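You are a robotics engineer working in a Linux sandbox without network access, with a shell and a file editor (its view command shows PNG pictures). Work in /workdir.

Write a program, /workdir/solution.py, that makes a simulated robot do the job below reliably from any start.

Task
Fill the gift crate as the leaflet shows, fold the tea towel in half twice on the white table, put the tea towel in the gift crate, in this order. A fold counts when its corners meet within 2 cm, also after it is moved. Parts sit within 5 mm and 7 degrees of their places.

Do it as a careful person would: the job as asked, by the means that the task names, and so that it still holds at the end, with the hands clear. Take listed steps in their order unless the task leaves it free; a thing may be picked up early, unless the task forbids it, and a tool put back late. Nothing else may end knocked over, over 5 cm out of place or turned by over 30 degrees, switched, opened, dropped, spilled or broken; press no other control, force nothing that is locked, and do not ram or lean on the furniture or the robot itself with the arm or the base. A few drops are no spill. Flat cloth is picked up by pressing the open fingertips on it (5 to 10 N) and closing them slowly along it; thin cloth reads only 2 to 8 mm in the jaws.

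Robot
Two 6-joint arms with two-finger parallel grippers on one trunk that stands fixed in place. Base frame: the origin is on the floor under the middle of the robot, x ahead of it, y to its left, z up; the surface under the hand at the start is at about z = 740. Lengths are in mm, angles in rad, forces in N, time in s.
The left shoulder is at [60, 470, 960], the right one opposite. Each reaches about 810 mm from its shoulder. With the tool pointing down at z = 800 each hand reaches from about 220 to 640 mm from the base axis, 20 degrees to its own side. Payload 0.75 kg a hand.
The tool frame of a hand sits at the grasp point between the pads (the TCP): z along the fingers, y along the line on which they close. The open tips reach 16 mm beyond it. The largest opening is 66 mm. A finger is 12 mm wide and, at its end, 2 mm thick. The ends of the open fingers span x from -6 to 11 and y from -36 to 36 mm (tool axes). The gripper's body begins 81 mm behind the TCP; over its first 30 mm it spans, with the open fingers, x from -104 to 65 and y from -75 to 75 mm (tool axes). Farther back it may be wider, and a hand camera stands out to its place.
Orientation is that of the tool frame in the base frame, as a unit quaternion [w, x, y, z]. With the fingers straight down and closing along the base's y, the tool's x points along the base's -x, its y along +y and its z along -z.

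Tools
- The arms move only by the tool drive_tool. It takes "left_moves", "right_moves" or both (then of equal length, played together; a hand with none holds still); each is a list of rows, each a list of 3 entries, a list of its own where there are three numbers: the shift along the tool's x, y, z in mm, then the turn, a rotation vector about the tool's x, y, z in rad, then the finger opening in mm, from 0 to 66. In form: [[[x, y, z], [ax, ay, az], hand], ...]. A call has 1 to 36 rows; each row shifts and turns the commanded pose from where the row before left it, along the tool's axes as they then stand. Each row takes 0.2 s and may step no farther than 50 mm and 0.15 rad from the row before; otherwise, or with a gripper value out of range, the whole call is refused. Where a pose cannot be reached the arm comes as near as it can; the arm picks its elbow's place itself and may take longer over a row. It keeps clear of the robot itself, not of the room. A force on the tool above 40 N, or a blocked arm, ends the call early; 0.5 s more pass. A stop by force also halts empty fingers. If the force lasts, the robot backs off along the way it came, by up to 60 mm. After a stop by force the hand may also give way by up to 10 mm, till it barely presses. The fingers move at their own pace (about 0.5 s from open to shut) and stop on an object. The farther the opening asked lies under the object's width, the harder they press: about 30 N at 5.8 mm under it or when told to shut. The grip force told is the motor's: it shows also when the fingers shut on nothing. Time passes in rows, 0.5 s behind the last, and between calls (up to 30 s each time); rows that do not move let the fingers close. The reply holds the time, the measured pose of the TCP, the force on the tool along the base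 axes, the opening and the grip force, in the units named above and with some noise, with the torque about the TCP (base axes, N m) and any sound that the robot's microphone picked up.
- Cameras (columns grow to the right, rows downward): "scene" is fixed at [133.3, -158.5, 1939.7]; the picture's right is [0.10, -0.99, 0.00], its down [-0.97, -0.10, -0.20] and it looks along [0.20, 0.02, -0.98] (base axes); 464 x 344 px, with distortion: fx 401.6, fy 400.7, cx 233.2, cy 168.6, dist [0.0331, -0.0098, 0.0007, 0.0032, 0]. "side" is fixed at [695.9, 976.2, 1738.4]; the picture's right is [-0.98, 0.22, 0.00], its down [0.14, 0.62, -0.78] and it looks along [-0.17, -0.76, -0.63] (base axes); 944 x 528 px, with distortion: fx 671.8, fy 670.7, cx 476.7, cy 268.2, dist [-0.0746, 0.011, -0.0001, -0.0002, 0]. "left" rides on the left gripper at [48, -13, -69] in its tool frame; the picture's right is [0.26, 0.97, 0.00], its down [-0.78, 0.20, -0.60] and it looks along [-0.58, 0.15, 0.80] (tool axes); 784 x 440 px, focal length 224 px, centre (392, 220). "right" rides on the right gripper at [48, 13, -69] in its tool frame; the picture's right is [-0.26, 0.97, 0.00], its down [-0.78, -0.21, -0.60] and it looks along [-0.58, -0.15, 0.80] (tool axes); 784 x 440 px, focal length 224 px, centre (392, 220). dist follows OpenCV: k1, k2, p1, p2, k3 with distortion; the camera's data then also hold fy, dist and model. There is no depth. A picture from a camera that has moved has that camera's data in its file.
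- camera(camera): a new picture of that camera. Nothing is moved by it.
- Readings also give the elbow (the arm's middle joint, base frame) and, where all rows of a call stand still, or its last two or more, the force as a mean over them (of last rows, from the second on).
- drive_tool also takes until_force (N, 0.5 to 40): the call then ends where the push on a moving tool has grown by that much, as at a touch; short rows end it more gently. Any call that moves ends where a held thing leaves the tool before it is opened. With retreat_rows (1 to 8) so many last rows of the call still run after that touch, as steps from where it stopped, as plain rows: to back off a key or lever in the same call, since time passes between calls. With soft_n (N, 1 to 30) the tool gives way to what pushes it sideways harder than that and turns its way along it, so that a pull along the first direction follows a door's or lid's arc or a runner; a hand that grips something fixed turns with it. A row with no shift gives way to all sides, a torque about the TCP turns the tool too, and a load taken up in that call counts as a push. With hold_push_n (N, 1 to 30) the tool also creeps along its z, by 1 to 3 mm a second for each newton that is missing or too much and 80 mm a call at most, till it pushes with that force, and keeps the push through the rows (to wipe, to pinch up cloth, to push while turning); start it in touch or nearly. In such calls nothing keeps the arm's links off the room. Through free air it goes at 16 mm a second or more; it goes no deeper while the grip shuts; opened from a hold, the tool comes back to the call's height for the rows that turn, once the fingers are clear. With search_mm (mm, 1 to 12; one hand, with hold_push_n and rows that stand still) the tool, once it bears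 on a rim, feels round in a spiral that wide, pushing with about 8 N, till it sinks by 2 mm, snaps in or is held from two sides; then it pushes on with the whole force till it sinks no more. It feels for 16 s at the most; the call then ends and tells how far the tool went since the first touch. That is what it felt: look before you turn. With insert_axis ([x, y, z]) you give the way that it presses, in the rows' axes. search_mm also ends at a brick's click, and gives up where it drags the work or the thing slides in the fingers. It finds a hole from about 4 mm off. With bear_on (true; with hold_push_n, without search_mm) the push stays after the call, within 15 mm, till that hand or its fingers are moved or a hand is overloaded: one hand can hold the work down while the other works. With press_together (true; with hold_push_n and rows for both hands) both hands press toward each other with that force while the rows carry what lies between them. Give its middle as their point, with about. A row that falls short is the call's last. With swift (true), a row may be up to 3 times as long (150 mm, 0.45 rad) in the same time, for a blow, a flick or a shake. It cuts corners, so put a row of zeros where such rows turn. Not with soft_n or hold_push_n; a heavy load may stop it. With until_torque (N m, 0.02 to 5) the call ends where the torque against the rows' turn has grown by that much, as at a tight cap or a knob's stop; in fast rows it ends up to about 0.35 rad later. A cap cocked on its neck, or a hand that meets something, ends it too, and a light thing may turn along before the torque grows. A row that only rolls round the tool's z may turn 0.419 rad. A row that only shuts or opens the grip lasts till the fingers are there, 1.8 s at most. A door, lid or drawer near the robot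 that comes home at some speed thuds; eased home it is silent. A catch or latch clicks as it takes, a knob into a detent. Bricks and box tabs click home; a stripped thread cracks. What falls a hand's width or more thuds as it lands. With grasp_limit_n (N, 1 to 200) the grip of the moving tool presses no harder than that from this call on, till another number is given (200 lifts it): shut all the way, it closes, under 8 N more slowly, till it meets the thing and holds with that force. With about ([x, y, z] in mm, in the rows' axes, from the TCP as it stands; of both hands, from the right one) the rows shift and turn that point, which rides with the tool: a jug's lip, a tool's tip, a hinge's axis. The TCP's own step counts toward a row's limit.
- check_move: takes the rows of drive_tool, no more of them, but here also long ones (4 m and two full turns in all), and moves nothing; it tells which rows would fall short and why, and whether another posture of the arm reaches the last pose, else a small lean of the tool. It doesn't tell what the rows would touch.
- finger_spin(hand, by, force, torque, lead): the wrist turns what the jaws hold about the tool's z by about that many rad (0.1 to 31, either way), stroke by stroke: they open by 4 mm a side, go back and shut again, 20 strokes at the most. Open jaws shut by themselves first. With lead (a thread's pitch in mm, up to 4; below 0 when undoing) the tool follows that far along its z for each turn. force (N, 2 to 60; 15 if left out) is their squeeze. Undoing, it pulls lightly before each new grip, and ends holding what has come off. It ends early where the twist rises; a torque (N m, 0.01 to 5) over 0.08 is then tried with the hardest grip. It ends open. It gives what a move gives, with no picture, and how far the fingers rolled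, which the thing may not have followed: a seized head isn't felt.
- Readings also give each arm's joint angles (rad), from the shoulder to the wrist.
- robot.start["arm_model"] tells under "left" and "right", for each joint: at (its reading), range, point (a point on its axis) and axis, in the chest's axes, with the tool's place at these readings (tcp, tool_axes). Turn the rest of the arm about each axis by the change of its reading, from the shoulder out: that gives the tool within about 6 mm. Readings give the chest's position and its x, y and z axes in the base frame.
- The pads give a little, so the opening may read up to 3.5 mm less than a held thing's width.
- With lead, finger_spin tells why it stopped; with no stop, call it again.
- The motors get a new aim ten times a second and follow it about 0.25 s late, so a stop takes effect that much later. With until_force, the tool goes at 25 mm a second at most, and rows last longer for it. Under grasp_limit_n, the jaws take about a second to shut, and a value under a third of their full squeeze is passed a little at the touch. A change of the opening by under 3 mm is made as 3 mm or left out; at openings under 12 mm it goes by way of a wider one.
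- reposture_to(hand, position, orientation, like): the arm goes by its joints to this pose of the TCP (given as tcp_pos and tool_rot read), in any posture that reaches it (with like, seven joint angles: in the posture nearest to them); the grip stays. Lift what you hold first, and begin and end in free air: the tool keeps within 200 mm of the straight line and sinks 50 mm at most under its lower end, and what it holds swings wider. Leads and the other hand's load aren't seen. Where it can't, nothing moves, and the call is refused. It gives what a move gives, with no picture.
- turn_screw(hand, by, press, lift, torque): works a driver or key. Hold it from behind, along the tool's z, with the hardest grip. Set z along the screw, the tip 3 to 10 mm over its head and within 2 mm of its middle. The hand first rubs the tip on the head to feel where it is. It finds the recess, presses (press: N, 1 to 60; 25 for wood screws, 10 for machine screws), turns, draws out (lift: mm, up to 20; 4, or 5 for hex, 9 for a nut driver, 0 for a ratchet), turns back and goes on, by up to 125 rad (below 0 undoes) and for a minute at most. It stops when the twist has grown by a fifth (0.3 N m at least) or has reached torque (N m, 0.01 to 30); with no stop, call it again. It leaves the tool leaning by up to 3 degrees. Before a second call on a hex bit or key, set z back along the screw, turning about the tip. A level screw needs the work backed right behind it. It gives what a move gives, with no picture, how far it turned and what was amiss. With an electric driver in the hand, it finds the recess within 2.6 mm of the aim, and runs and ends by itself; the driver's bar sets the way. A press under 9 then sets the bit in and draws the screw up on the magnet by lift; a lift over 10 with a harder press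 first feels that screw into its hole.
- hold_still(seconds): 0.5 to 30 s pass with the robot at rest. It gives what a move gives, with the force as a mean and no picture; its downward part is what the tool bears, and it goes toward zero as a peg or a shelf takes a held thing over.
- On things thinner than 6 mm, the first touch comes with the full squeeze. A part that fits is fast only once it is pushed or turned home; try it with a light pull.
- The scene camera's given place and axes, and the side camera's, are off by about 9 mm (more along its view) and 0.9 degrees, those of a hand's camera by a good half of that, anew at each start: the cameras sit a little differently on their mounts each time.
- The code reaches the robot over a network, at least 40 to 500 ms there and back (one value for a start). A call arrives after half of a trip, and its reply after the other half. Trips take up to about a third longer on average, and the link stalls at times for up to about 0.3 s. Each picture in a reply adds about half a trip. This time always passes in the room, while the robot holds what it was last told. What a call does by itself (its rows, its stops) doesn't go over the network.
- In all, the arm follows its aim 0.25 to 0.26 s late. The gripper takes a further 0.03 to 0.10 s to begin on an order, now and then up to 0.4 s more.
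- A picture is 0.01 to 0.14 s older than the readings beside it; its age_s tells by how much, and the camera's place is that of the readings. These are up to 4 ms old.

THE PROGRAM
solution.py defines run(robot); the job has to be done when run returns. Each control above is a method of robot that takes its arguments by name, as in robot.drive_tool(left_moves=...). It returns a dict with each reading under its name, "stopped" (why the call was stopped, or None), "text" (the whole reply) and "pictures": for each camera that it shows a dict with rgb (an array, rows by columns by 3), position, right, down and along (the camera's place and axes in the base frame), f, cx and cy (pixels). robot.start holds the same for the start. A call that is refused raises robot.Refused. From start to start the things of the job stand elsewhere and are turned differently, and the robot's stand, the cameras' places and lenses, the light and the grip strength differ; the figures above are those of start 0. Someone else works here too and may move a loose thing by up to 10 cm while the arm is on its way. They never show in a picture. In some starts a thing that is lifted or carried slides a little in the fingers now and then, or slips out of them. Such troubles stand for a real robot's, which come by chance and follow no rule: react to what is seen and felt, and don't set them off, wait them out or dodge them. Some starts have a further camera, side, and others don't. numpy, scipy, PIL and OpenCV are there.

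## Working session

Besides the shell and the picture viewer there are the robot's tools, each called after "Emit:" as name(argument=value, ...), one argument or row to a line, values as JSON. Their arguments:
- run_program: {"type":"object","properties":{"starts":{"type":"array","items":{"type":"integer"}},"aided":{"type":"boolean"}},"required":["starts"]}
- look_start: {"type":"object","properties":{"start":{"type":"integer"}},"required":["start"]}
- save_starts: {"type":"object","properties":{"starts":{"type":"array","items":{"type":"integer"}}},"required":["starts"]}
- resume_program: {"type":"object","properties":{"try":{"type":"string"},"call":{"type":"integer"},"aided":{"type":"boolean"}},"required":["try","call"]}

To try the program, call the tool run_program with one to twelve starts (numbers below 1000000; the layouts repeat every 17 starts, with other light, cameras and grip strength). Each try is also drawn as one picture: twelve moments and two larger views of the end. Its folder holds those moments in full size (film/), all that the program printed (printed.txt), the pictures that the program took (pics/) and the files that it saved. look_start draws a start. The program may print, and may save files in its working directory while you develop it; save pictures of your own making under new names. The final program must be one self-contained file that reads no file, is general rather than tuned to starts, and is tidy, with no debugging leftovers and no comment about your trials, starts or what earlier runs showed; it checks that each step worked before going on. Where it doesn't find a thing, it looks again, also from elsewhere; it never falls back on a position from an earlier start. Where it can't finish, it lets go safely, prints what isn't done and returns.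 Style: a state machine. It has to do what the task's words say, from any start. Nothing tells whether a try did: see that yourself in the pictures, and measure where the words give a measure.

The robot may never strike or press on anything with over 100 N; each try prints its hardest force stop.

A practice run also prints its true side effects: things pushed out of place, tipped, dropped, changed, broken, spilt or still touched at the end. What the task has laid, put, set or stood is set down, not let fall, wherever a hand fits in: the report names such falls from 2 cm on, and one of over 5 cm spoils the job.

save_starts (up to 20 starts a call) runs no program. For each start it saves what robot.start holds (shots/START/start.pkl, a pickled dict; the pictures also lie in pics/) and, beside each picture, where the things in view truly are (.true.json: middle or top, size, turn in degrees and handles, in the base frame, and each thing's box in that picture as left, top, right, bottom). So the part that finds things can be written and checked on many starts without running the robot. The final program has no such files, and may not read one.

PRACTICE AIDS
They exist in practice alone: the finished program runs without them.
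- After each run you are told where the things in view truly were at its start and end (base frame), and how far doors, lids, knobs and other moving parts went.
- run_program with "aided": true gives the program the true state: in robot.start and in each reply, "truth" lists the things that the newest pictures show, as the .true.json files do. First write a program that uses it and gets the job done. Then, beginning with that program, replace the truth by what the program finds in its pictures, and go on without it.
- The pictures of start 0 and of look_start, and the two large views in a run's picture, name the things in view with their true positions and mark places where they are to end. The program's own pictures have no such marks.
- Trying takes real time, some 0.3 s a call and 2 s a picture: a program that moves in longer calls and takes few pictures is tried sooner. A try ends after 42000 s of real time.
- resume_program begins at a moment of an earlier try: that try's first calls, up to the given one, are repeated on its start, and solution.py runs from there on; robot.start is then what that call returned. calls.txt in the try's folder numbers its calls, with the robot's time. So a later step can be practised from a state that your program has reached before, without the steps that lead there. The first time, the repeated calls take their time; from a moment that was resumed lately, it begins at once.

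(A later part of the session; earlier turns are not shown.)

```bash
cd /workdir; sed -n 300,570p src/h_fill.py
```

```text
        bench, part, placings = self.bench, self.part, self.placings(self.part)
        for T in self.free_places(part, vec(420, -20, TABLE)):
            if self.best_pick(part, T, placings)[1] is not None:
                dbg('set aside', T[:3, 3])  # DEV
                self.put_down(part, T)
                return State.PICK
        raise Trouble("there is no room to set it down")

    def put_away(self, part):
        """Set a held part on the nearest free place."""
        for T in itertools.islice(self.free_places(part, at_height(part.arm.pose[:3, 3], TABLE)), 1):
            self.put_down(part, T)

    def watch(self, part):
        """Measure the held part against the crate; a thin one from the side as well, which shows best how it leans."""
        bench = self.bench
        views = [bench.look_at_crate(arm) for arm in bench.arms[part.model in JARS.values():]]
        bench.check_load(part, *(views[::-1] if part.name in IN_HOLDER else views))

    def vantage(self, point, tool):
        """A pose from which the left hand's camera sees a point under the right hand at `tool`.

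        That is best from the hand's side, past all that stands there, and not along a wall of the crate.
        """
        obstacles = self.bench.obstacles() + [(hand(OPEN), shifted(tool, z * UP)) for z in (0, -50)]
        screens = [(solid, inv(T)) for solid, T in self.bench.things() + [(hand(8), shifted(tool, -20 * UP))]]

        def hidden(spot, eye):
            line = spot + np.arange(10, 220, 6)[:, None] * unit(eye - spot)
            return ramp(min(solid.distance(apply(T, line), 6) for solid, T in screens), 6, 0)

        def cost(T):
            eye = (T @ self.left.seat)[:3, 3]
            sight = at_height(point - eye, 0)
            askew = abs(wrap(heading(sight) - heading(self.bench.crate[:3, 0]), math.pi / 2))
            return (20 * ramp(clearance(hand(OPEN), T, obstacles, 40), 40, 20) + self.left.strain(T) / 2 + norm(sight) / 100
                    + 3 * abs(unit(sight) @ toward(tool_yaw(tool))) + 2.5 * ramp(askew, 0.3, 0.08)
                    + 2 * sum(hidden(point + z * UP, eye) for z in (-5, 20)))
        return min((gaze(self.left, point, distance, yaw, lean) for distance in range(200, 460, 40)
                    for yaw in (0, -0.4, 0.4, -0.8, 0.8) for lean in (0.85, 0.6)), key=cost)

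    def thread(self, arm, part, T, end):
        """Start the divider into its slots, first at one `end` and then at the other. Tells whether both are in.

        It leans, so that an edge leads, and is swept across each slot as it comes down.
        """
        def held(along, across, depths, roll):
            span = 2 * DIVIDER.high[0] * end
            R = rot((0, np.subtract(*depths) / span, np.subtract(*across) / span)) @ rot(roll * EX)
            return T @ pose((along * end, np.mean(across), part.entry - np.mean(depths)), R) @ inv(part.in_hand)

        def awkwardness(side):
            tool = held(0, (0, 0), (0, 0), -side * 12 * DEG)
            return arm.strain(tool) + 5 * ramp(clearance(hand(6), tool, [(hand(OPEN), self.left.pose)]), 30, 10)
        side = min((1, -1), key=awkwardness)
        path = Path(arm)
        for rows, along, across, depths, roll in (
                (4, -2.5, (-4.2, -4), (-5, -22), 12), (4, -2.5, (-4.2, -4), (4.5, -16), 12),
                (11, -2.5, (3.8, -4), (10.5, -14), 12), (5, 4, (2, -4.2), (10, -8), 11),
                (5, 4, (2, -4.2), (10, 5), 11), (11, 4, (1, 4.2), (10, 11.5), 11), (4, 1.5, (0, 0), (12, 12), 0)):
            path.line(held(along, side * vec(*across), depths, -side * roll * DEG), rows=rows)
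        self.bench.move(path)
        self.bench.move(Path(arm).by(min(gap(arm.pose, arm.goal)[2], 0) * UP, 2))
        self.watch(part)
        off = gap(np.eye(4), inv(T) @ arm.pose @ part.in_hand)
        dbg('  thread', end, g6(off), g6(gap(arm.goal, arm.pose)), arm.force, seat_err(part))  # DEV
        return abs(off[4]) < 2.3 * DEG and off[2] + DIVIDER.high[0] * abs(off[4]) < part.entry - 4

    def plant(self, arm, part, home):
        """Start a utensil into its socket. Where its foot meets the rim, lift it off, look again and try next to that place."""
        bench = self.bench
        for steps, angle in HOPS[:1] + HOPS:
            hop = 1.7 * steps * toward(tool_yaw(arm.goal) + angle * DEG)
            self.line_up(arm, part, home, (6, 3), hop)
            bench.move(Path(arm).line(shifted(self.over_seat(part, home, -9), hop), 2))
            dbg('  plant', steps, angle, g6(gap(self.over_seat(part, home, 0), arm.pose)), arm.force, seat_err(part))  # DEV
            if gap(self.over_seat(part, home, 0), arm.pose)[2] < -5:
                self.watch(part)
                dbg('  foot', gap(bench.crate @ home, arm.pose @ part.in_hand)[:3])  # DEV
                if norm(gap(bench.crate @ home, arm.pose @ part.in_hand)[:2]) < 6.5:
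                    return
            bench.move(Path(arm).by(17 * UP, 5))
        raise Trouble("it does not go in")

    def sink(self, arm, part, T):
        """Lower the part to T. Where it meets an edge, lift it off and try next to that place."""
        for steps, angle in HOPS:
            seat = shifted(T, 2.7 * steps * toward(tool_yaw(arm.goal) + angle * DEG)) @ inv(part.in_hand)
            height, stalls = gap(seat, arm.pose)[2], 0
            if steps:
                self.bench.move(Path(arm).line(shifted(arm.goal, (arm.pose - arm.goal)[2, 3] * UP + 4 * UP), 4)
                                .line(shifted(seat, (height + 4) * UP), 3))
                self.bench.settle(arm, within=0.8, tries=1)
            while height > 1.0 and stalls < 2:
                press = 5 if height > part.entry - 7 else 14
                path = Path(arm).correct(0 if stalls else 0.8, height=False)
                self.bench.move(path.line(shifted(seat, max(height - press, -2.5) * UP), press / 3))
                before, height = height, gap(seat, arm.pose)[2]
                dbg('  sink', steps, angle, g6(gap(seat, arm.pose)), arm.force)  # DEV
                stalls = stalls + 1 if height > before - 2 else 0
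            if height < 8:
                return
        raise Trouble("it does not go in")

    def centre(self, arm, part, home):
        """Nudge a jar that stands in its bay to the middle of it."""
        bench = self.bench
        for _ in range(2):
            self.watch(part)
            off = at_height(gap(arm.pose @ part.in_hand, bench.crate @ home)[:3], 0)
            dbg('  centre', off, seat_err(part))  # DEV
            if norm(off) < 1.8:
                return
            bench.move(Path(arm).by(5 * UP, 3).by(off, 2).wait(1).by(-5 * UP, 2.5))

    def over_seat(self, part, home, height):
        """The hand's pose when the held part is at some height over the entry to its `home` in the crate."""
        return shifted(self.bench.crate @ home, (part.entry + height) * UP) @ inv(part.in_hand)

    def line_up(self, arm, part, home, heights, aside=0 * UP):
        """Come down over the part's place by some heights, with a look before each."""
        for height in heights:
            self.watch(part)
            self.bench.move(Path(arm).line(shifted(self.over_seat(part, home, height), aside), 10))
            self.bench.settle(arm, within=0.75)

    def slot(self, arm, part, home):
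        """Start the divider into its slots, trying with either end first."""
        for end in (1, -1, -1, 1):
            self.line_up(arm, part, home, (14, 12))
            if self.thread(arm, part, self.bench.crate @ home, end):
                return
            self.bench.withdraw(arm, 32 * UP, 8)
        raise Trouble("one end has missed its slot")

    def place(self):
        bench, part, arm = self.bench, self.part, self.right
        cost, turned = access(arm, part, bench.crate @ part.home, part.grip, part.grip.ajar, bench.obstacles())
        if turned is None:
            return State.SET_ASIDE
        home = inv(bench.crate) @ turned
        dbg('place', part.name, cost)  # DEV
        above = self.over_seat(part, home, 25)
        bench.go(arm, above)
        if part.model in JARS.values():
            self.line_up(arm, part, home, (6, 3))
            self.sink(arm, part, bench.crate @ home)
            self.centre(arm, part, home)
        else:
            bench.go(self.left, self.vantage(turned[:3, 3] + 45 * UP, above), OPEN)
            (self.slot if part.model is DIVIDER else self.plant)(arm, part, home)
            self.sink(arm, part, bench.crate @ home)
        part.packed = True
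        self.let_go(part, bench.crate @ home, part.grip.ajar)
        return State.CHECK_PART

    def sighting(self, part, views):
        """The doubt, from 0 to 1, and the part's pose, as these views show it in its place, or a utensil beside its socket."""
        bench, options = self.bench, []
        home, views = bench.crate @ part.home, [bench.masked(view, part) for view in views]
        for miss in [0 * UP] + [13 * toward(math.pi * (k + 0.5) / 3) for k in range(6)] * (part.name in IN_HOLDER):
            T = home @ pose(miss, rot(np.cross(miss, UP) / 130))
            fit, merits = Belief(T, 2 if miss.any() else (3, 3, 3), part.wobble, T @ pose(part.model.middle)), []
            for view in views:
                fit = part.model.refit(view, fit, bench.crate)
                merits += [fit.merit] * fit.count
                if not miss.any(): dbg('verify', part.name, view.arm.side, fit.count, fit.merit, g6(self.misfit(part, fit.pose)), 'true', seat_err(part))  # DEV
            options.append((1 - sum(merits) / max(len(merits), 22) + 0.09 * miss.any(), fit.pose))
        if len(options) > 1: dbg('  beside', vec(*[o[0] for o in options]))  # DEV
        return cheapest(options)

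    def misfit(self, part, T):
        """How the part's middle at T is shifted and turned from its place."""
        middle = pose(part.model.middle)
        return gap(np.eye(4), inv(self.bench.crate @ part.home @ middle) @ T @ middle)

    def seated(self, part, T):
        off = self.misfit(part, T)
        slack = min(3.8 + 0.6 * part.retries, 5) if part.model in JARS.values() else 6
        return norm(off[:2]) < slack and abs(off[2]) < 5 and norm(off[3:5]) < 6 * DEG

    def check_part(self):
        """See from where the hands are whether the part sits in its place."""
        bench, part = self.bench, self.part
        jar = part.model in JARS.values()
        views = [bench.look_at_crate(arm) for arm in bench.arms[jar:]]
        if not jar:
            bench.move(bench.aside(self.left))
        doubt, T = self.sighting(part, views)
        part.checked = doubt < 0.4 and self.seated(part, T)
        return State.NEXT_PART

    def inspect_part(self):
        """Look at a packed part from above. Unless it sits in its place, it is taken up again."""
        bench, part, arm, views, sightings = self.bench, self.part, self.right, [], []
        part.packed = True
        bench.make_way(self.left, bench.crate @ part.home, 450)
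        for yaw, lean in ((-0.7, 0.4), (0.7, 0.4), (0, 0.1), (-0.35, 0.65)):
            bench.go(arm, gaze(arm, (bench.crate @ part.home)[:3, 3], 230 + part.model.high[2], yaw, lean), OPEN)
            views.append(bench.look_at_crate(arm))
            if len(views) > 1:
                sightings.append(self.sighting(part, views[-3:]))
                part.checked = sightings[-1][0] < 0.52 and self.seated(part, sightings[-1][1])
                if part.checked:
                    return State.NEXT_PART
        part.last = part.pose = bench.resting(part.model, cheapest(sightings)[1])
        part.packed, part.retries = False, part.retries + 1
        dbg('NOT SEATED')  # DEV
        if part.retries > 3:
            raise Trouble("it does not sit in its place")
        return State.PICK

    def turn_spoon(self):
        """Shut the fingers on the spoon's bowl once, in case it has turned in its socket."""
        bench, arm = self.bench, self.right
        spoon = self.part = next(part for part in bench.parts if part.model is SPOON)
        _, T, grip = cheapest((*access(arm, spoon, bench.place_of(spoon), grip, 20, bench.obstacles(spoon)), grip)
                              for grip in spoon.grips if grip.width < 5)
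        dbg('turn spoon', T is not None, seat_err(spoon))  # DEV
        if T is not None:
            tool = inv(bench.crate) @ T @ grip.tool
            bench.go(arm, backed(bench.crate @ tool, 65), OPEN)
            bench.look_at_crate(arm)
            bench.move(Path(arm).open(20).line(backed(bench.crate @ tool, 28), 25))
            bench.settle(arm, tries=1)
            path = Path(arm).line(bench.crate @ tool, 10).open(0).wait(1).open(14).wait(2)
            bench.move(path.line(backed(path.end, 25), 12))
            bench.look(arm); dbg('turned spoon', seat_err(spoon))  # DEV
        return State.NEXT_PART

    def wall_grip(self, way):
        """The best grip on a wall, in the crate's frame, to slide the crate by `way`."""
        bench, arm, options = self.bench, self.right, []
        for turn, yaw, lean in itertools.product(QUARTERS, (90, -90), (0, 15, 30)):
            point = apply(turn, (Crate.INNER + 4, 0, 30)) + 20 * abs(turn[0, 0]) * EY
            tool = turn @ Grip(apply(inv(turn), point), yaw, lean, 8).tool
            T, lead = bench.crate @ tool, (bench.crate @ turn)[:3, 0] @ unit(way)
            if clearance(hand(26), T, bench.obstacles()) > 3:
                options.append((arm.strain(T) + arm.strain(shifted(T, way)) - 9 * abs(lead) - lead, tool))
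        return cheapest(options)[1]

    def slide_crate(self, place):
        """Take the crate by a wall and slide it to a place. What it holds has to be checked again after that."""
        bench, arm = self.bench, self.right
        for _ in range(4):
            bench.follow_crate()
            way = place - bench.crate[:3, 3]
            dbg('slide', way, heading(bench.crate[:3, 0]) / DEG, LOG.truth.get('gift crate', {}).get('centre'))  # DEV
            if norm(way) < 18:
                return
            tool = self.wall_grip(way)
            if tool is None:
                break
            bench.go(arm, backed(bench.crate @ tool, 70), OPEN)
            bench.look_at_crate(arm)
            bench.move(Path(arm).open(30).line(backed(bench.crate @ tool, 28), 25))
            bench.settle(arm, tries=1)
            bench.move(Path(arm).line(bench.crate @ tool, 12).open(0).wait(1))
            held = arm.pose
            for part in bench.parts:
                part.checked = False
            try:
                if 3 < arm.width < 12:
                    bench.move(Path(arm).by(way + 4 * unit(way) + 2 * UP, 2).by(-2 * UP, 2))  # slowly, or the jars wander
            finally:
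                bench.marks[CRATE] = bench.survey.landmark(shifted(bench.crate, gap(held, arm.pose)[:3]))
                bench.move(Path(arm).open(30).wait(1).by(50 * UP, 15))
        raise Trouble("the crate does not slide")
```

```bash
cd /workdir; cat src/f_plan.py
```

```text
# --------------------------------------------------------------------------
# The parts of the crate as the leaflet shows them, and the ways to hold them
# --------------------------------------------------------------------------

ROUND = [level((0, 0, 0), k * math.pi / 12) for k in range(24)]
QUARTERS, TWOFOLD = ROUND[::6], ROUND[::12]


class Grip:
    """A tool pose in a part's frame, with the fingertips `depth` beyond a point of the part."""

    def __init__(self, point, yaw, lean, width, cost=0.0, final=True, depth=6.0):
        R = downward(yaw * DEG, lean * DEG)
        self.tool = pose(point - R @ (TIP - depth * UP), R)
        self.width, self.cost, self.final = width, cost, final
        self.wide, self.ajar = min(OPEN, width + 30), width + 7
        self.scrapes = False  # whether the fingertips go down to the table

    def fits(self, width):
        return max(self.width - 4.5, 1.2) < width < self.width + 1.3


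def lying_grips(model, points, yaws, width, depth):
    """Grips for a part that lies on its side, at points above the table under its middle."""
    grips = [Grip(point, yaw, lean, width, 2 + abs(lean - 15) / 30, False, depth)
             for point, yaw, lean in itertools.product(points, yaws, (-15, 10, 35, 52))]
    for grip in grips:
        grip.tool, grip.wide, grip.scrapes = inv(model.lying) @ grip.tool, min(OPEN, width + 22), model.high[1] < 15
    return grips


class Part:
    """`home` is its place in the crate, reached from `entry` mm above; `turns` leave it looking the same."""

    def __init__(self, name, model, home, entry, turns, grips, wobble=0.012):
        self.name, self.model, self.entry, self.turns = name, model, entry, turns
        self.wobble = wobble  # how far it may lean in its place
        self.home = pose(at_height(home, Crate.FLOOR))
        self.grips = [grip for grip in grips if clearance(hand(grip.width + 4), grip.tool, [(model, pose())]) > 0.5]
        self.pose = None  # where it stands, if that is known
        self.last = None  # where it was before it went astray
        self.finds = []  # where it has been found since
        self.arm = self.grip = self.in_hand = None
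        self.packed, self.checked, self.retries = False, False, 0


def leaflet_parts():
    """The divider first, then the jars, then the spoon and the dipper."""
    leans = (-15, 0, 15, 25, 35, 45)
    divider = [Grip((x, 0, 31), 0, lean, 6, abs(lean - 10) / 30 - x / 6, depth=4) for lean in leans for x in (0, -30)]
    divider += [Grip((x, 0, 28), 0, lean, 6, abs(x) / 30, final=False) for x, lean in
                [*itertools.product((-55, -70, -85), (35, 45, 55)), (-100, 25), (70, -35), (85, -20), (100, 0)]]
    jar = [Grip((0, 0, z), 0, lean, 44, abs(lean - 10) / 30 + z / 20) for lean in leans[1:] + (55,) for z in (42, 50)]
    jar += [Grip((0, 0, 50), 0, lean, 44, lean / 10, final=False, depth=4) for lean in (65, 74)]
    shaft = [(47, 45), (47, 55), (47, 65), (49, 75), (53, 55), (53, 65), (55, 82)]
    spoon = [Grip((0, 0, 92), 0, lean, 4, abs(lean - 30) / 20) for lean in leans]
    spoon += [Grip((0, 0, 90), 90, lean, 20, 5 + abs(lean - 25) / 30) for lean in leans]
    spoon += [Grip((0, 0, z), yaw, lean, 7, 1 + abs(yaw - 90) / 60, depth=8) for z, lean in shaft for yaw in range(0, 180, 15)]
    dipper = [Grip((0, 0, 88), 0, lean, 19, abs(lean - 30) / 20) for lean in leans]
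    dipper += [Grip((0, 0, z), 0, lean, 7, 1.0, final=False, depth=8) for z, lean in shaft]
    divider += lying_grips(DIVIDER, [(x, 0, 3) for x in (-75, 0, 75)], (0, 180), 42, 2)
    jar += lying_grips(JARS["red"], [(0, 0, 22.5)], (90, -90), 44, 7)
    spoon += lying_grips(SPOON, [(0, y, 3.5) for y in (15, -5, 35)], (90, -90), 7, 2.5)
    dipper += lying_grips(DIPPER, [(0, 5, 6.5), (0, 30, 5)], (90, -90), 7, 4.5)
    return ([Part("divider", DIVIDER, (0, Crate.SLOT), 34, TWOFOLD, divider)]
            + [Part(colour + " jar", JARS[colour], bay, 42, ROUND, jar) for colour, bay in Crate.BAYS.items()]
            + [Part("spoon", SPOON, Crate.SOCKETS["spoon"], 28, TWOFOLD, spoon, 0.04),
               Part("dipper", DIPPER, Crate.SOCKETS["dipper"], 28, ROUND, dipper, 0.04)])


# --------------------------------------------------------------------------
# Choosing grips and ways that keep clear of everything
# --------------------------------------------------------------------------

# The table, the robot's own stand, the wall and its shelf.
ROOM = Solid(box((100, -1100, 600), (900, 600, TABLE)), box((-200, -800, 600), (160, 800, 852)),
             box((815, -1100, 600), (950, 1100, 1500)), box((470, -1100, 1380), (950, 1100, 1500)))
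STAND = Solid(box((-200, -800, 600), (165, 800, 865)))
MEETINGS = [vec(400, 0, 880), vec(360, -50, 880), vec(360, 50, 880)]


def backed(T, distance):
    return shifted(T, -distance * T[:3, 2])


def reachable(arm, T, d):
    """T shifted by d, or by as much of it as is in reach."""
    ends = [shifted(T, share * d) for share in (1, 0.7, 0.4)]
    return next((end for end in ends if arm.strain(end) < math.inf), ends[-1])


def cheapest(options):
    """The option whose first entry, its cost, is least."""
    return min(options, key=lambda option: option[0], default=(math.inf, None))


def access(arm, part, T, grip, opening, obstacles, heap=()):
    """The cost of the easiest way to reach a part at T with a grip, and the part's pose turned to suit it.

    The hand keeps clear of the obstacles, and if it can, of the heap of cloth.
    """
    options = []
    for turned in (T @ turn for turn in part.turns):
        tool = turned @ grip.tool
        cost = arm.strain(tool)
        if cost < math.inf and apply(tool, hand(opening).points)[:, 2].min() > TABLE - 4 and apply(tool, PALM)[:, 2].min() > TABLE + 7:
            cost += (arm.strain(shifted(tool, (part.entry + 20) * UP)) + arm.strain(backed(tool, 50))) / 3
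            options.append((cost + grip.cost, turned))
    best = (math.inf, None)
    for cost, turned in sorted(options, key=lambda option: option[0]):
        if cost >= best[0]:
            break
        tool = turned @ grip.tool
        stages = [(opening, tool), (opening, backed(tool, 25)), (OPEN, backed(tool, 65))]
        stages += [(grip.width, shifted(tool, height * UP)) for height in (0, 20, 40)]
        room = min(clearance(hand(width), place, obstacles, 12) for width, place in stages)
        if room > 1:
            buried = ramp(clearance(hand(opening), tool, heap, 10), 10, -20)
            best = cheapest([best, (cost + 4 * ramp(room, 12, 1) ** 2 + 8 * buried, turned)])
    return best


def accesses(arm, part, T, obstacles, heap, placing):
    """(cost, grip, turned pose) for each grip with which the part can be picked at T, or placed there."""
    found = [(*access(arm, part, T, grip, grip.ajar if placing else grip.wide, obstacles, heap), grip)
             for grip in part.grips if grip.final or not placing]
    return sorted(((cost, grip, turned) for cost, turned, grip in found if cost < math.inf), key=lambda o: o[0])


def meeting(part, giver, held, taker, grip):
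    """The cost of passing the part from the grip `held` to `grip`, its pose for that, and the taker's turn."""
    best = (math.inf, None, None)
    tilts = [(0, pose())] + [(1.5, pose(R=rot(0.8 * np.cross(UP, held.tool[:3, 2]))))] * int(abs(held.tool[2, 2]) < 0.6)
    places = [(cost + giver.strain(T @ held.tool) + giver.strain(backed(T @ held.tool, 50)) / 3, T)
              for cost, tilt in tilts for T in (pose(point) @ turn @ tilt for point in MEETINGS for turn in ROUND)]
    places = [(cost, T) for cost, T in places if cost < 3 and (T @ held.tool)[2, 2] < 0.05]
    for turn in part.turns[::2 if part.turns is ROUND else 1]:
        tool = turn @ grip.tool
        room = min(clearance(hand(grip.wide), backed(tool, coming), [(hand(held.wide), backed(held.tool, leaving))])
                   for coming, leaving in ((50, 0), (0, 0), (0, 25), (0, 50)))
        if room > 12:
            crowding = 3 * ramp(room, 30, 12) ** 2
            best = cheapest([best] + [(crowding + cost + taker.strain(T @ tool) + taker.strain(backed(T @ tool, 60)) / 3,
                                       T, turn) for cost, T in places if crowding + cost < best[0]])
    return best


def handover(part, giver, picks, taker, placings):
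    """The cheapest (cost, pick, placing, meeting pose, turn) that joins a pick with a placing."""
    best = (math.inf, None)
    pairs = sorted(itertools.product(picks, placings), key=lambda pair: pair[0][0] + pair[1][0])
    for pick, placing in pairs:
        if pick[0] + placing[0] + 1.5 >= best[0]:
            break
        if norm(apply(pick[1].tool, TIP) - apply(placing[1].tool, TIP)) > 25:
            cost, T, turn = meeting(part, giver, pick[1], taker, placing[1])
            best = cheapest([best, (cost + pick[0] + placing[0], pick, placing, T, turn)])
    return best


def route(arm, T, opening, load, obstacles):
    """A path to T, lifted as far as is needed to pass the obstacles. `load` is the part in the hand."""
    shape = hand(round(max(arm.width, opening)))

    def room(tool):
        carried = [(shape, tool)] + ([] if load is None else [(load.model, tool @ load.in_hand)])
        return np.array([min(clearance(*body, [obstacle], 22) for body in carried) for obstacle in obstacles])

    def raised(tool, z):
        inward = unit(at_height(arm.shoulder - tool[:3, 3], 0))
        lifted = [shifted(tool, (z - tool[2, 3]) * (UP + slope * inward)) for slope in (0, 0.4, 1)]
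        return next((above for above in lifted if z > tool[2, 3] and arm.strain(above) < math.inf), tool)
    start = arm.goal
    enough, options = np.minimum(room(start), room(T)) - 2, []
    for lift in (0, 25, 50, 85, 130, 200):
        z = min(start[2, 3], T[2, 3]) + lift
        stops = [start, raised(start, z), raised(T, z), T]
        least = np.min([room(tool) for A, B in zip(stops, stops[1:]) for tool in arm.between(A, B, 30)], 0)
        lack = (np.maximum(enough - least, 0) * (1 + 9 * ramp(least, 12, 0))).sum()
        options.append((lack + lift / 12, stops))
        if lack < 2:
            break
    dbg('  route', arm.side, [round(o[0]) for o in options]) if len(options) > 1 else 0  # DEV
    stops, path = cheapest(options)[1], Path(arm).open(opening)
    for A, B in zip(stops, stops[1:]):
        if A is not B:
            path.swing(B, 100 if load is None else 60)
    return path


def side_look(arm, tool, obstacles):
    """A pose from which the hand's camera sees what lies between the fingertips at `tool` from one side."""
    def cost(T):
        return arm.strain(T) + 20 * ramp(clearance(hand(OPEN), T, obstacles), 25, 5)
    poses = [backed(tool @ pose(TIP, rot(angle * EX)) @ pose(-TIP), 95) for angle in (-0.55, 0.55)]
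    least, T = cheapest((cost(T), T) for T in poses)
    return T if least < 12 else None


def overhead(arm, point, height):
    """A pose from which the hand's camera looks straight down on a point, with the fingers out of the way."""
    options, way = [], heading(point - arm.shoulder)
    for yaw, lean in itertools.product(np.arange(-6, 7) * 0.4, np.arange(-0.3, 0.8, 0.1)):
        R = downward(way + yaw, lean, way)
        T = pose(point + height * UP - R @ arm.camera[:3, 3], R)
        options.append((arm.strain(T) + 30 * (R[2, 0] - 0.24) ** 2 + 3 * R[2, 1] ** 2, T))
    cost, T = cheapest(options)
    return T if cost < 9 else gaze(arm, point, height)


def gaze(arm, point, distance, yaw=0.0, lean=0.25):
    """A pose from which the hand's camera sees a point past the fingers; yaw counts from the arm's own way."""
    options, way = [], heading(point - arm.shoulder)
    for more_lean, less_yaw in itertools.product((0, 0.15, -0.15, 0.3, 0.45, 0.6, 0.75), (1, 0.5, 0)):
        R = downward(way + yaw * less_yaw, lean + more_lean)
        T = pose(point - R @ (vec(48, 0, -69) + distance * unit((-0.2, 0, 1))), R)
        options.append((arm.strain(T) + 3 * abs(more_lean) + 2 * (1 - less_yaw) + 9 * ramp(T[2, 3], 880, 840), T))
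    cost, T = cheapest(options)
    return T if cost < 9 or distance > 700 else gaze(arm, point, distance + 60, yaw, lean)
```

```bash
cd /workdir; cat src/g_bench.py; sed -n 1,217p src/c_arm.py
```

```text
# --------------------------------------------------------------------------
# The bench: what stands where, and moving and looking among it
# --------------------------------------------------------------------------

WORK_AREA, CELL = ((190, -680), (810, 520)), 3.0
FLOOR = floor_plan(*WORK_AREA, CELL, TABLE)


def near(T, reach):
    return T[:2, 3] - reach, T[:2, 3] + reach


def at_floor(grid, points):
    """The values under points of a grid that is laid out like FLOOR."""
    return sample(grid, (np.asarray(points) - FLOOR[0, 0])[:, 1::-1] / CELL)


def standing(T, z=TABLE):
    return level(at_height(T[:3, 3], z), heading(T[:3, 0]))


def table_edges(view):
    """Where the white table ends toward the robot, and on the left."""
    light = np.nan_to_num(view.read(view.shades.min(-1), FLOOR), nan=-3)
    x, y = FLOOR[:, 0, 0], FLOOR[0, :, 1]
    along_x = np.percentile(light[:, abs(y) < 330], 70, axis=1)
    along_y = np.percentile(light[abs(x - 460) < 150], 70, axis=0)
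    rise, fall = (ndimage.gaussian_filter1d(np.exp(profile), 2, order=1) for profile in (along_x, along_y))
    return x[(rise * (x < 340)).argmax()], y[(fall * (y > 250)).argmin()]


class Bench(Rig):
    def __init__(self, robot):
        super().__init__(robot)
        self.parts = leaflet_parts()
        self.marks = {}  # model: landmark, for the things that stand still
        self.fixtures = {}  # model: pose, for the holder, the leaflet and the block
        self.heap = []  # the room that the crumpled towel takes up, as an obstacle
        self.edges = None  # the table's near x and its left y

    @property
    def crate(self):
        return self.marks[CRATE].pose

    def other(self, arm):
        return self.left if arm is self.right else self.right

    def nearest(self, point):
        return self.left if point[1] > 0 else self.right

    def resting(self, model, T):
        """The pose near T in which a thing stands or lies on the table or the crate's floor; T if it leans on something."""
        middle = model.middle
        ground = TABLE + Crate.FLOOR * (abs(apply(inv(self.crate) @ T, middle)[:2]).max() < Crate.INNER)
        flat = level(at_height(apply(T, middle), ground), heading(T[:3, 2]) + math.pi / 2) @ model.lying
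        for still in (standing(T, ground), flat):
            if still[:3, 2] @ T[:3, 2] > 0.98 and norm(apply(still, middle) - apply(T, middle)) < 7:
                return still
        return T

    def forget(self, part):
        """The part, with its stand, no longer serves as a landmark."""
        self.marks = {model: mark for model, mark in self.marks.items() if part.model not in model.members}

    def load(self, arm):
        return next((part for part in self.parts if part.arm is arm), None)

    def things(self, without=None):
        """The rigid things on the table, each with its pose."""
        found = list(self.fixtures.items())
        parts = [part for part in self.parts if part is not without]
        found += [(part.model, part.pose) for part in parts if part.pose is not None and not part.packed]
        if CRATE in self.marks:
            found += [(CRATE, self.crate)] + [(part.model, self.crate @ part.home) for part in parts if part.packed]
        return found

    def obstacles(self, without=None):
        return [(ROOM, pose(-5 * UP))] + self.things(without)

    def surroundings(self, arm):
        """All that an arm has to pass: the obstacles, the towel, and the other arm with its load."""
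        other = self.other(arm)
        found, load = self.obstacles() + [(hand(round(other.width)), other.pose)], self.load(other)
        found += [(Solid(other.parts()[-2]), pose())] + self.heap
        return found + ([] if load is None else [(load.model, other.pose @ load.in_hand)])

    def free_space(self, things):
        """For each point of FLOOR, how far it is from these things and from the table's edges."""
        free = ((FLOOR[..., 0] > self.edges[0]) & (FLOOR[..., 1] < self.edges[1])).astype(np.uint8)
        for solid, T in things:
            cells = (apply(T, solid.points) - FLOOR[0, 0])[:, 1::-1] / CELL
            cv2.fillConvexPoly(free, cv2.convexHull(cells.round().astype(np.int32)), 0)
        return ndimage.distance_transform_edt(free) * CELL

    def way(self, arm, T, opening=None):
        return route(arm, T, arm.opening if opening is None else opening, self.load(arm), self.surroundings(arm))

    def go(self, arm, T, opening=None):
        self.move(self.way(arm, T, opening))

    def aside(self, arm):
        """The way to a place where the arm covers nothing; with a load it stays over the table."""
        place = (280, 690 * arm.outward, 990) if self.load(arm) is None else (360, 435 * arm.outward - 135, 920)
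        return self.way(arm, pose(place, downward(0.3 * arm.outward)))

    def park(self):
        self.move(*map(self.aside, self.arms))

    def make_way(self, arm, T, reach):
        if norm(arm.pose[:3, 3] - T[:3, 3]) < reach:
            self.move(self.aside(arm))

    def squeeze(self, arm, opening):
        self.move(Path(arm).open(opening).wait(1))

    def withdraw(self, arm, d, step=12.0):
        """Go straight by d, as far as that is in reach."""
        self.move(Path(arm).line(reachable(arm, arm.goal, d), step))

    def peek(self, arm, point, distance, yaw=0.0, lean=0.25):
        self.go(arm, gaze(arm, point, distance, yaw, lean), OPEN)
        return self.look(arm)

    def mark(self, model, view, fit):
        self.marks[model] = self.survey.landmark(fit.pose)
        self.sighted(view, self.marks[model], fit)

    def recognise(self, view, model, shift=4.0, turn=0.015):
        """Look for a standing thing where it was, and learn from it. Tells whether it shows there."""
        pivot = None if view.arm is None else pose(view.arm.pose[:3, 3])
        fit = model.fit(view, self.marks[model].pose, shift, turn, pivot)
        seen = fit.merit > 0.5 and fit.used.mean() > (0.15 if model is CRATE else 0.5)
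        dbg('  rec', view.arm and view.arm.side, model.colour, len(model.parts), fit.count, fit.merit, g6(fit.x)) if fit.count else 0  # DEV
        if seen:
            self.sighted(view, self.marks[model], fit)
        return seen

    def observe(self, view, first=None):
        """Learn from all the standing things in a view, beginning with one that may be far off."""
        if view.arm is not None and view.arm.width > 50:
            self.seat_camera(view)
        if first is None or self.recognise(view, first, 7.0, 0.035):
            for model in [model for model in self.marks if model is not first]:
                self.recognise(view, model)

    def views(self, last=None):
        """Views to look for a thing in, each with its area: where it was last, then from above, then from all around."""
        if last is not None:
            yield self.peek(self.nearest(last[:3, 3]), at_height(last[:3, 3], TABLE), 330), near(last, 150)
        self.park()
        yield self.look(), WORK_AREA
        spots = [vec(x, y, TABLE) for x in (620, 380) for y in (330, 110, -110, -330, -550)]
        for spot in spots if last is None else sorted(spots, key=lambda spot: norm(spot - last[:3, 3])):
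            seeker = self.nearest(spot)
            self.move(self.aside(self.other(seeker)))
            yield self.peek(seeker, spot, 380), near(pose(spot), 230)

    def search(self, find):
        """The first view that shows a thing, and the fit in it."""
        for view, area in self.views():
            fit = find(view, *area)
            dbg('  search', view.arm and view.arm.side, fit and fit.merit, fit and fit.pose[:3, 3])  # DEV
            if fit is not None:
                return view, fit
        raise Trouble("it is nowhere to be seen")

    def acquire(self, arm, model, find, distance):
        """First sight of a landmark by a hand whose camera may still be off by some degrees."""
        place = self.marks[model].pose
        for yaw, lean in ((0, 0.1), (0.5, 0.3), (-0.5, 0.3)):
            view = self.peek(arm, place[:3, 3], distance, yaw, lean)
            rough = find(view, *near(place, 90))
            guesses = [place]
            if rough is not None:
                turn = wrap(heading(rough.pose[:3, 0]) - heading(place[:3, 0]), math.pi / 2)
                guesses.append(level(rough.pose[:3, 3], heading(place[:3, 0]) + turn))
            fit = max((model.fit(view, guess, shift, 0.05, pose(pivot[:3, 3])) for guess in guesses
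                       for shift, pivot in ((18, arm.pose), (10, guess))), key=lambda fit: fit.merit)
            dbg('  acquire', arm.side, rough and rough.merit, fit.count, fit.merit, g6(fit.x))  # DEV
            if fit.merit > 0.45 and fit.used.mean() > 0.4:
                return view, fit
        raise Trouble("the hand's camera does not show it")

    def locate_crate(self):
        """Find the crate and which way it faces, and calibrate the right arm on it."""
        def weigh(view, fit):
            pivot = None if view.arm is None else pose(view.arm.pose[:3, 3])
            first = fit.pose @ QUARTERS[-round(heading((inv(mark.first) @ fit.pose)[:3, 0]) / (math.pi / 2))]
            fits = [CRATE.fit(view, first @ turn, 2, 0.008, pivot) for turn in QUARTERS]
            best = max(fits, key=lambda fit: fit.merit)
            dbg('  crate', fit.count, [round(f.merit, 2) for f in fits], g6(fit.x))  # DEV
            if best.merit > 0.5:
                self.sighted(view, mark, best)
            merits[:] += [fit.merit for fit in fits]
            mark.turn = QUARTERS[merits.argmax()]
        self.marks.pop(CRATE, None)
        view, fit = self.search(find_crate)
        mark, merits = self.survey.landmark(fit.pose), np.zeros(4)
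        self.marks[CRATE] = mark
        weigh(view, fit)
        weigh(*self.acquire(self.right, CRATE, find_crate, 330))
        for distance, yaw, lean in ((280, 0.7, 0.5), (250, 1.6, 0.1), (250, -0.6, -0.1), (220, -1.5, 0.5)):
            view = self.peek(self.right, self.crate[:3, 3], distance, yaw, lean)
            self.seat_camera(view)
            weigh(view, CRATE.fit(view, self.crate, 7, 0.035, pose(self.right.pose[:3, 3])))

    def follow_crate(self):
        """See from above whether the crate has been moved."""
        self.park()
        view, before = self.masked(self.look()), self.crate
        fit = find_crate(view, *near(before, 130))
        if fit is not None:
            turned = min((fit.pose @ turn for turn in QUARTERS), key=lambda T: norm(gap(before, T)[3:]))
            dbg('  follow', g6(gap(before, turned)))  # DEV
            if norm(gap(before, turned) * (1, 1, 0, 0, 0, 150)) > 8:
                self.mark(CRATE, view, CRATE.fit(view, standing(turned), (4, 4, 1), 0.012))

    def place_of(self, part):
        return self.crate @ part.home if part.packed else part.arm.pose @ part.in_hand

    def masked(self, view, without=None, models=()):
        """The view with the things of some models hidden, and the packed or held parts but one, unless behind a utensil."""
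        def distance(part):
            return norm((self.place_of(part)[:3, 3] - view.eye)[:2])
        view, depth = copy.copy(view), distance(without) + 5 if without and without.name in IN_HOLDER else math.inf
        placed = [apply(T, piece) for model, T in self.things() if model in models for piece in model.parts]
        for part in self.parts:
            if part is not without and (part.packed or part.arm is not None) and distance(part) < depth:
                placed += [apply(self.place_of(part), piece) for piece in part.model.parts]
        view.hidden = view.hidden | view.cover(placed, 1 if models else 3)
        return view

    def towel_pixels(self, view):
        """The largest patches of red checks in a view, as a mask."""
        jars = view.cover([apply(T, model.points) for model, T in self.things() if model in JARS.values()], 3)
        red = (view.shades @ vec(1, -1.8, 0.8) > 0.11) & (view.shades[..., 0] > -1.9) & (view.hidden | jars == 0)
        labels, count = ndimage.label(red, np.ones((3, 3)))
        sizes = np.r_[0, np.bincount(labels.ravel())[1:]]
        return (ndimage.binary_fill_holes((sizes > max(150, sizes.max() / 6))[labels]) > view.hidden).astype(np.uint8)

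    def on_towel(self, view, points):
        return sample(255 * self.towel_pixels(view), view.project(points)) > 127

    def towel_points(self, view, area=WORK_AREA, cell=CELL, z=TABLE + 2):
        """The points of a level grid that the towel covers."""
        plan = floor_plan(*area, cell, z)
        return plan[self.on_towel(view, plan)]

    def look_at_crate(self, arm):
        """A view of the crate, in which it lies exactly where it is thought to stand. Follows it if it has slid."""
        view = self.look(arm)
        bare = self.masked(view)
        fit = CRATE.fit(bare, self.crate, (4, 4, 2), 0.012, pose(arm.pose[:3, 3]))
        dbg('  crate', arm.side, fit.count, fit.merit, g6(fit.x))  # DEV
        if fit.count >= 15 and fit.score > 0.38:
            if arm is self.right and (norm(fit.x[:2]) > 2.5 or abs(fit.x[5]) > 0.012):
                self.mark(CRATE, bare, fit)
            else:
                self.sighted(bare, self.marks[CRATE], fit)
            view.T = bare.T if arm is self.right else self.crate @ inv(fit.pose) @ bare.T
        elif fit.count >= 15 and arm is self.right:
            raise Trouble("the crate is not where it was")
        return view

    def check_load(self, part, *views):
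        """Make sure that the hand still holds the part, and measure how."""
        arm = part.arm
        if not part.grip.fits(arm.width):
            raise Trouble("it is not in the fingers")
        grip = part.grip.tool @ PADS
        slip = gap(PADS, part.in_hand @ grip) * (1, 0, 1, 0, 1, 0)  # it can move only in the plane of the pads
        belief = Belief(arm.pose @ nudged(PADS, slip) @ inv(grip), (2, 0.6, 2), (0.015, 0.05, 0.015), arm.pose @ PADS)
        for view in views or [self.look(arm)]:
            fit = part.model.refit(self.masked(view, part), belief, self.crate if views else None)
            dbg('  load', view.arm.side, part.name, arm.width, fit.count, fit.merit, g6(fit.x), 'err', err(part, fit.pose), rel_err(self, part, fit.pose))  # DEV
            if fit.merit > 0.35 + 0.35 * ramp(norm(fit.x[3:]), 0.06, 0.14):
                belief = fit
        part.in_hand = inv(arm.pose) @ belief.pose


# --------------------------------------------------------------------------
# The arms: kinematics, shape, and the error between reading and true pose
# --------------------------------------------------------------------------

OPEN = 66.0
TIP = vec(3, 0, 16)  # middle of the fingertips in the tool frame
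PADS = pose(TIP - 6 * UP)  # where the pads bear on a rigid thing
FLANGE = np.array([[0.0, 0, 1], [0, 1, 0], [-1, 0, 0]])

# One finger in the tool frame, y counted from its pad: straight edges and convex parts.
FINGER_EDGES = [((-2.1, 0.33, 14.7), (-23.6, 6.3, -44.7)), ((7.0, 0.1, 17.95), (-0.2, 0.0, 17.7)),
                ((14.9, 14.75, -12.0), (8.9, 2.35, 17.2)), ((8.0, 2.2, -21.9), (11.3, 4.2, -39.6)),
                ((11.5, 5.9, -50.95), (2.0, 6.2, -50.75))]
FINGER_PARTS = [
    [(8, 0, 18), (-1, 0, 18), (9, 2, 17), (-1, 2, 17), (15, 15, -12), (-12, 15, -12),
     (19, 4, -37), (20, 24, -37), (-26, 7, -50), (-26, 25, -50)],
    [(x, y, z) for x, z in ((20, -36), (28, -44), (30, -50), (19, -80), (-26, -50), (-26, -80)) for y in (5, 27)]]
# The rest of the hand: rail, housing, camera and wrist.
PALM_PARTS = [box((-32, -75, -111), (24, 75, -81)),
              [(x, y, z) for x, z in ((-104, -97), (-114, -119), (-68, -138), (-32, -134), (-32, -108))
               for y in (-25, 25)],
              box((24, -22, -92), (65, 22, -68)), box((-38, -38, -220), (38, 38, -111))]
PALM = np.vstack(PALM_PARTS)

# Joint zeros, place and tilt of the arm's foot, and the camera's seat: how far each may be off.
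ARM_SPREAD = np.r_[vec(0.8, 0.7, 0.7, 2.5, 1.8, 2.5) * DEG, 7, 7, 7, vec(0.15, 0.15) * DEG,
                   3.5, 3.5, 3.5, vec(0.35, 0.35, 0.35) * DEG]
# How far each joint trails its command, and what a stretched arm adds to that.
FRICTION = vec(2.4, 4.0, 6.6, 3.0, 4.0, 1.8) / 1000
STRETCH_FRICTION = vec(0, 9.7, 0, 0, 0, 0) / 1000
STRETCH_SAG = vec(0, 17, 11, 0, 0, 0) / 1000


class Arm:
    def __init__(self, side, start):
        model = start["arm_model"][side]
        self.side = side
        self.outward = 1 if side == "left" else -1
        self.signs = vec(-self.outward, 1, 1, -self.outward, 1, -self.outward)
        points = np.array(model["point"])
        self.shoulder = points[1] + start["chest position"]
        self.upper, self.fore = norm(points[3] - points[1]), norm(points[5] - points[3])
        self.length = norm(model["tcp"] - points[5])
        self.limits = np.delete(np.array(model["range"]), 2, 0)
        at = np.delete(model["at"], 2) * self.signs
        elbow = points[3] - points[1]
        self.crook = math.atan2(elbow @ toward(at[0]), elbow[2]) - at[1]
        self.error = np.zeros(len(ARM_SPREAD))
        self.read(start)
        self.seat = inv(self.reading) @ camera_pose(start["pictures"][side])
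        self.opening = min(self.width, OPEN)
        self.rest()

    def rest(self):
        """Take it that the arm is told to stay where it is."""
        self.command, self.aim = self.reading, self.solve(self.reading)
        self.trim, self.play = np.zeros(6), np.zeros(6)

    def read(self, reply):
        w, x, y, z = reply[self.side + "_tool_rot"]
        self.reading = pose(reply[self.side + "_tcp_pos"], Rotation.from_quat([x, y, z, w]).as_matrix())
        self.joints = np.delete(reply[self.side + "_joint angles"], 2) * self.signs
        self.force = np.array(reply[self.side + "_force"])
        self.width, self.grasp = reply[self.side + "_width"], reply[self.side + "_grasp_force"]

    def links(self, q):
        """Elbow, wrist and tool pose for joint angles."""
        R = rot(q[0] * UP)
        elbow = self.shoulder + R @ rot((q[1] + self.crook) * EY)[:, 2] * self.upper
        R = R @ rot((q[1] + q[2] - math.pi / 2) * EY)
        wrist = elbow + R[:, 0] * self.fore
        R = R @ rot(q[3] * EX) @ rot(q[4] * EY)
        return elbow, wrist, pose(wrist + R[:, 0] * self.length, R @ rot(q[5] * EX) @ FLANGE)

    def solve(self, T):
        """Joint angles for a tool pose as it is read, or for the nearest one in reach."""
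        w = T[:3, 3] - T[:3, 2] * self.length - self.shoulder
        d, rise = min(max(norm(w), 100), self.upper + self.fore - 1), math.asin(w[2] / norm(w))
        lift = rise + math.acos((self.upper ** 2 + d * d - self.fore ** 2) / (2 * self.upper * d))
        pitch = math.acos((self.fore ** 2 + d * d - self.upper ** 2) / (2 * self.fore * d)) - rise
        M = (rot(heading(w) * UP) @ rot(pitch * EY)).T @ T[:3, :3] @ FLANGE.T
        return vec(heading(w), math.pi / 2 - lift - self.crook, pitch + lift + self.crook,
                   math.atan2(M[1, 0], -M[2, 0]), math.acos(min(1, M[0, 0])), math.atan2(M[0, 1], M[0, 2]))

    def foot(self, error):
        return pose(self.shoulder) @ twist(np.r_[error[6:11], 0]) @ pose(-self.shoulder)

    def deviation(self, q, error):
        """The motion that takes the pose read at these joint angles to the true one."""
        return self.foot(error) @ self.links(q + error[:6])[2] @ inv(self.links(q)[2])

    def joints_for(self, T):
        """The joint readings with which the tool is truly at T."""
        return self.solve(inv(self.foot(self.error)) @ T) - self.error[:6]

    def pose_at(self, q):
        return self.foot(self.error) @ self.links(q + self.error[:6])[2]

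    def strain(self, T):
        """How awkward it is to hold the tool at T; infinite where it is out of easy reach."""
        spare = self.upper + self.fore - norm(T[:3, 3] - T[:3, 2] * self.length - self.shoulder - self.error[6:9])
        if not 8 < spare < 470:
            return math.inf
        q = self.joints_for(T)
        if q[4] < 0.22 or (q < self.limits[:, 0] + 0.04).any() or (q > self.limits[:, 1] - 0.04).any():
            return math.inf
        return 3 * ramp(spare, 90, 8) ** 2 + 2 * ramp(q[4], 0.7, 0.22) ** 2 + (q[3] / 2) ** 2 + (q[5] / 3) ** 4

    def between(self, A, B, step, eased=False):
        """Poses after A up to B, about `step` mm apart, with the joints turning evenly and no hump on the way."""
        q0, q1 = self.joints_for(A), self.joints_for(B)

        def at(s):
            T = self.pose_at(q0 + (q1 - q0) * s)
            return shifted(T, (A[2, 3] + (B[2, 3] - A[2, 3]) * s - T[2, 3]) * UP)
        track = [at(s) for s in np.linspace(0, 1, 7)]
        effort = 6 * max(max(norm(g[:3]), 300 * norm(g[3:])) for g in map(gap, track, track[1:]))
        pace = np.ones(math.ceil(effort / step + 0.01))
        pace = np.r_[0.4, pace, 0.4] if eased else pace
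        return [at(s) for s in pace.cumsum() / pace.sum()]

    @property
    def pose(self):
        return self.deviation(self.joints, self.error) @ self.reading

    @property
    def goal(self):
        """The true pose that the arm was last sent to."""
        return self.pose_at(self.aim)

    @property
    def camera(self):
        return nudged(self.seat, self.error[11:])

    def parts(self):
        """Convex parts of the whole arm as it stands."""
        elbow, wrist, _ = self.links(self.joints)
        cube, T = box((-36,) * 3, (36,) * 3), self.pose
        return ([apply(T, part) for part in fingers(FINGER_PARTS, self.width) + PALM_PARTS]
                + [np.vstack([elbow + cube, end + cube]) for end in (wrist, self.shoulder)])


def fingers(shapes, width):
    """Shapes of one finger, placed for both fingers at an opening."""
    return [(np.array(shape) + EY * width / 2) * (1, side, 1) for side in (-1, 1) for shape in shapes]


@functools.lru_cache(None)
def hand(opening):
    return Solid(*fingers(FINGER_PARTS, opening), *PALM_PARTS)


class Path:
    """Rows for one arm, given as true poses. Each joint is led by as much as its friction holds it back."""

    def __init__(self, arm):
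        self.arm, self.rows = arm, []
        self.end, self.opening = arm.goal, arm.opening
        self.trim, self.play, self.wanted = arm.trim, arm.play, arm.aim + arm.trim

    def add(self, T):
        arm = self.arm
        aim = arm.joints_for(T)
        self.play = np.clip(self.play + (aim + self.trim - self.wanted) / 0.0008, -1, 1)
        self.end, self.wanted = T, aim + self.trim
        stretch = norm((T[:3, 3] - 100 * T[:3, 2] - arm.shoulder)[:2]) / 500
        lead = self.play * (FRICTION + stretch * STRETCH_FRICTION) - stretch * STRETCH_SAG
        self.rows.append((arm.links(self.wanted + lead)[2], self.opening, aim, self.trim, self.play))
        return self

    def correct(self, gain=1.0, height=True):
        """Make up for what the arm stands off its goal; with height false, only sideways."""
        arm = self.arm
        goal = arm.goal if height else pose(at_height(arm.goal[:3, 3], arm.pose[2, 3]), arm.goal[:3, :3])
        self.trim = np.clip(self.trim + gain * (arm.joints_for(goal) - arm.joints_for(arm.pose)), -0.05, 0.05)
        return self

    def open(self, opening):
        """Set the opening for the rows that follow."""
        self.opening = float(np.clip(opening, 0, OPEN))
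        return self

    def wait(self, rows):
        for _ in range(rows):
            self.add(self.end)
        return self

    def line(self, T, step=40.0, rows=None):
        """Straight to T, at most `step` mm a row. A correction fades on the way."""
        first, way = self.end, gap(self.end, T)
        rows = rows or math.ceil(max(norm(way[:3]) / step, norm(way[3:]) / min(0.13, step / 150), 1))
        for i in range(rows):
            self.trim = self.trim * (1 - 0.8 * ramp(norm(way[:3]), 70, 130)) ** (1 / rows)
            self.add(nudged(first, way * (i + 1) / rows))
        return self

    def glide(self, T, point, rows):
        """To T with a point of the tool going straight, and the joints turning about evenly."""
        q0, q1, begin, end = *map(self.arm.joints_for, (self.end, T)), apply(self.end, point), apply(T, point)
        for s in np.arange(1, rows + 1) / rows:
            turned = self.arm.pose_at(q0 + (q1 - q0) * s)
            self.trim = self.trim * (1 - 0.8 * ramp(norm(end - begin), 70, 130)) ** (1 / rows)
            self.add(shifted(turned, begin + (end - begin) * s - apply(turned, point)))
        return self

    def by(self, d, step=40.0):
        return self.line(shifted(self.end, d), step)

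    def swing(self, T, step=100.0):
        """To T with all joints turning evenly."""
        track, trim = self.arm.between(self.end, T, step, eased=True), self.trim
        for i, place in enumerate(track, 1):
            self.trim = trim * (1 - i / len(track))
            self.add(place)
        return self
```

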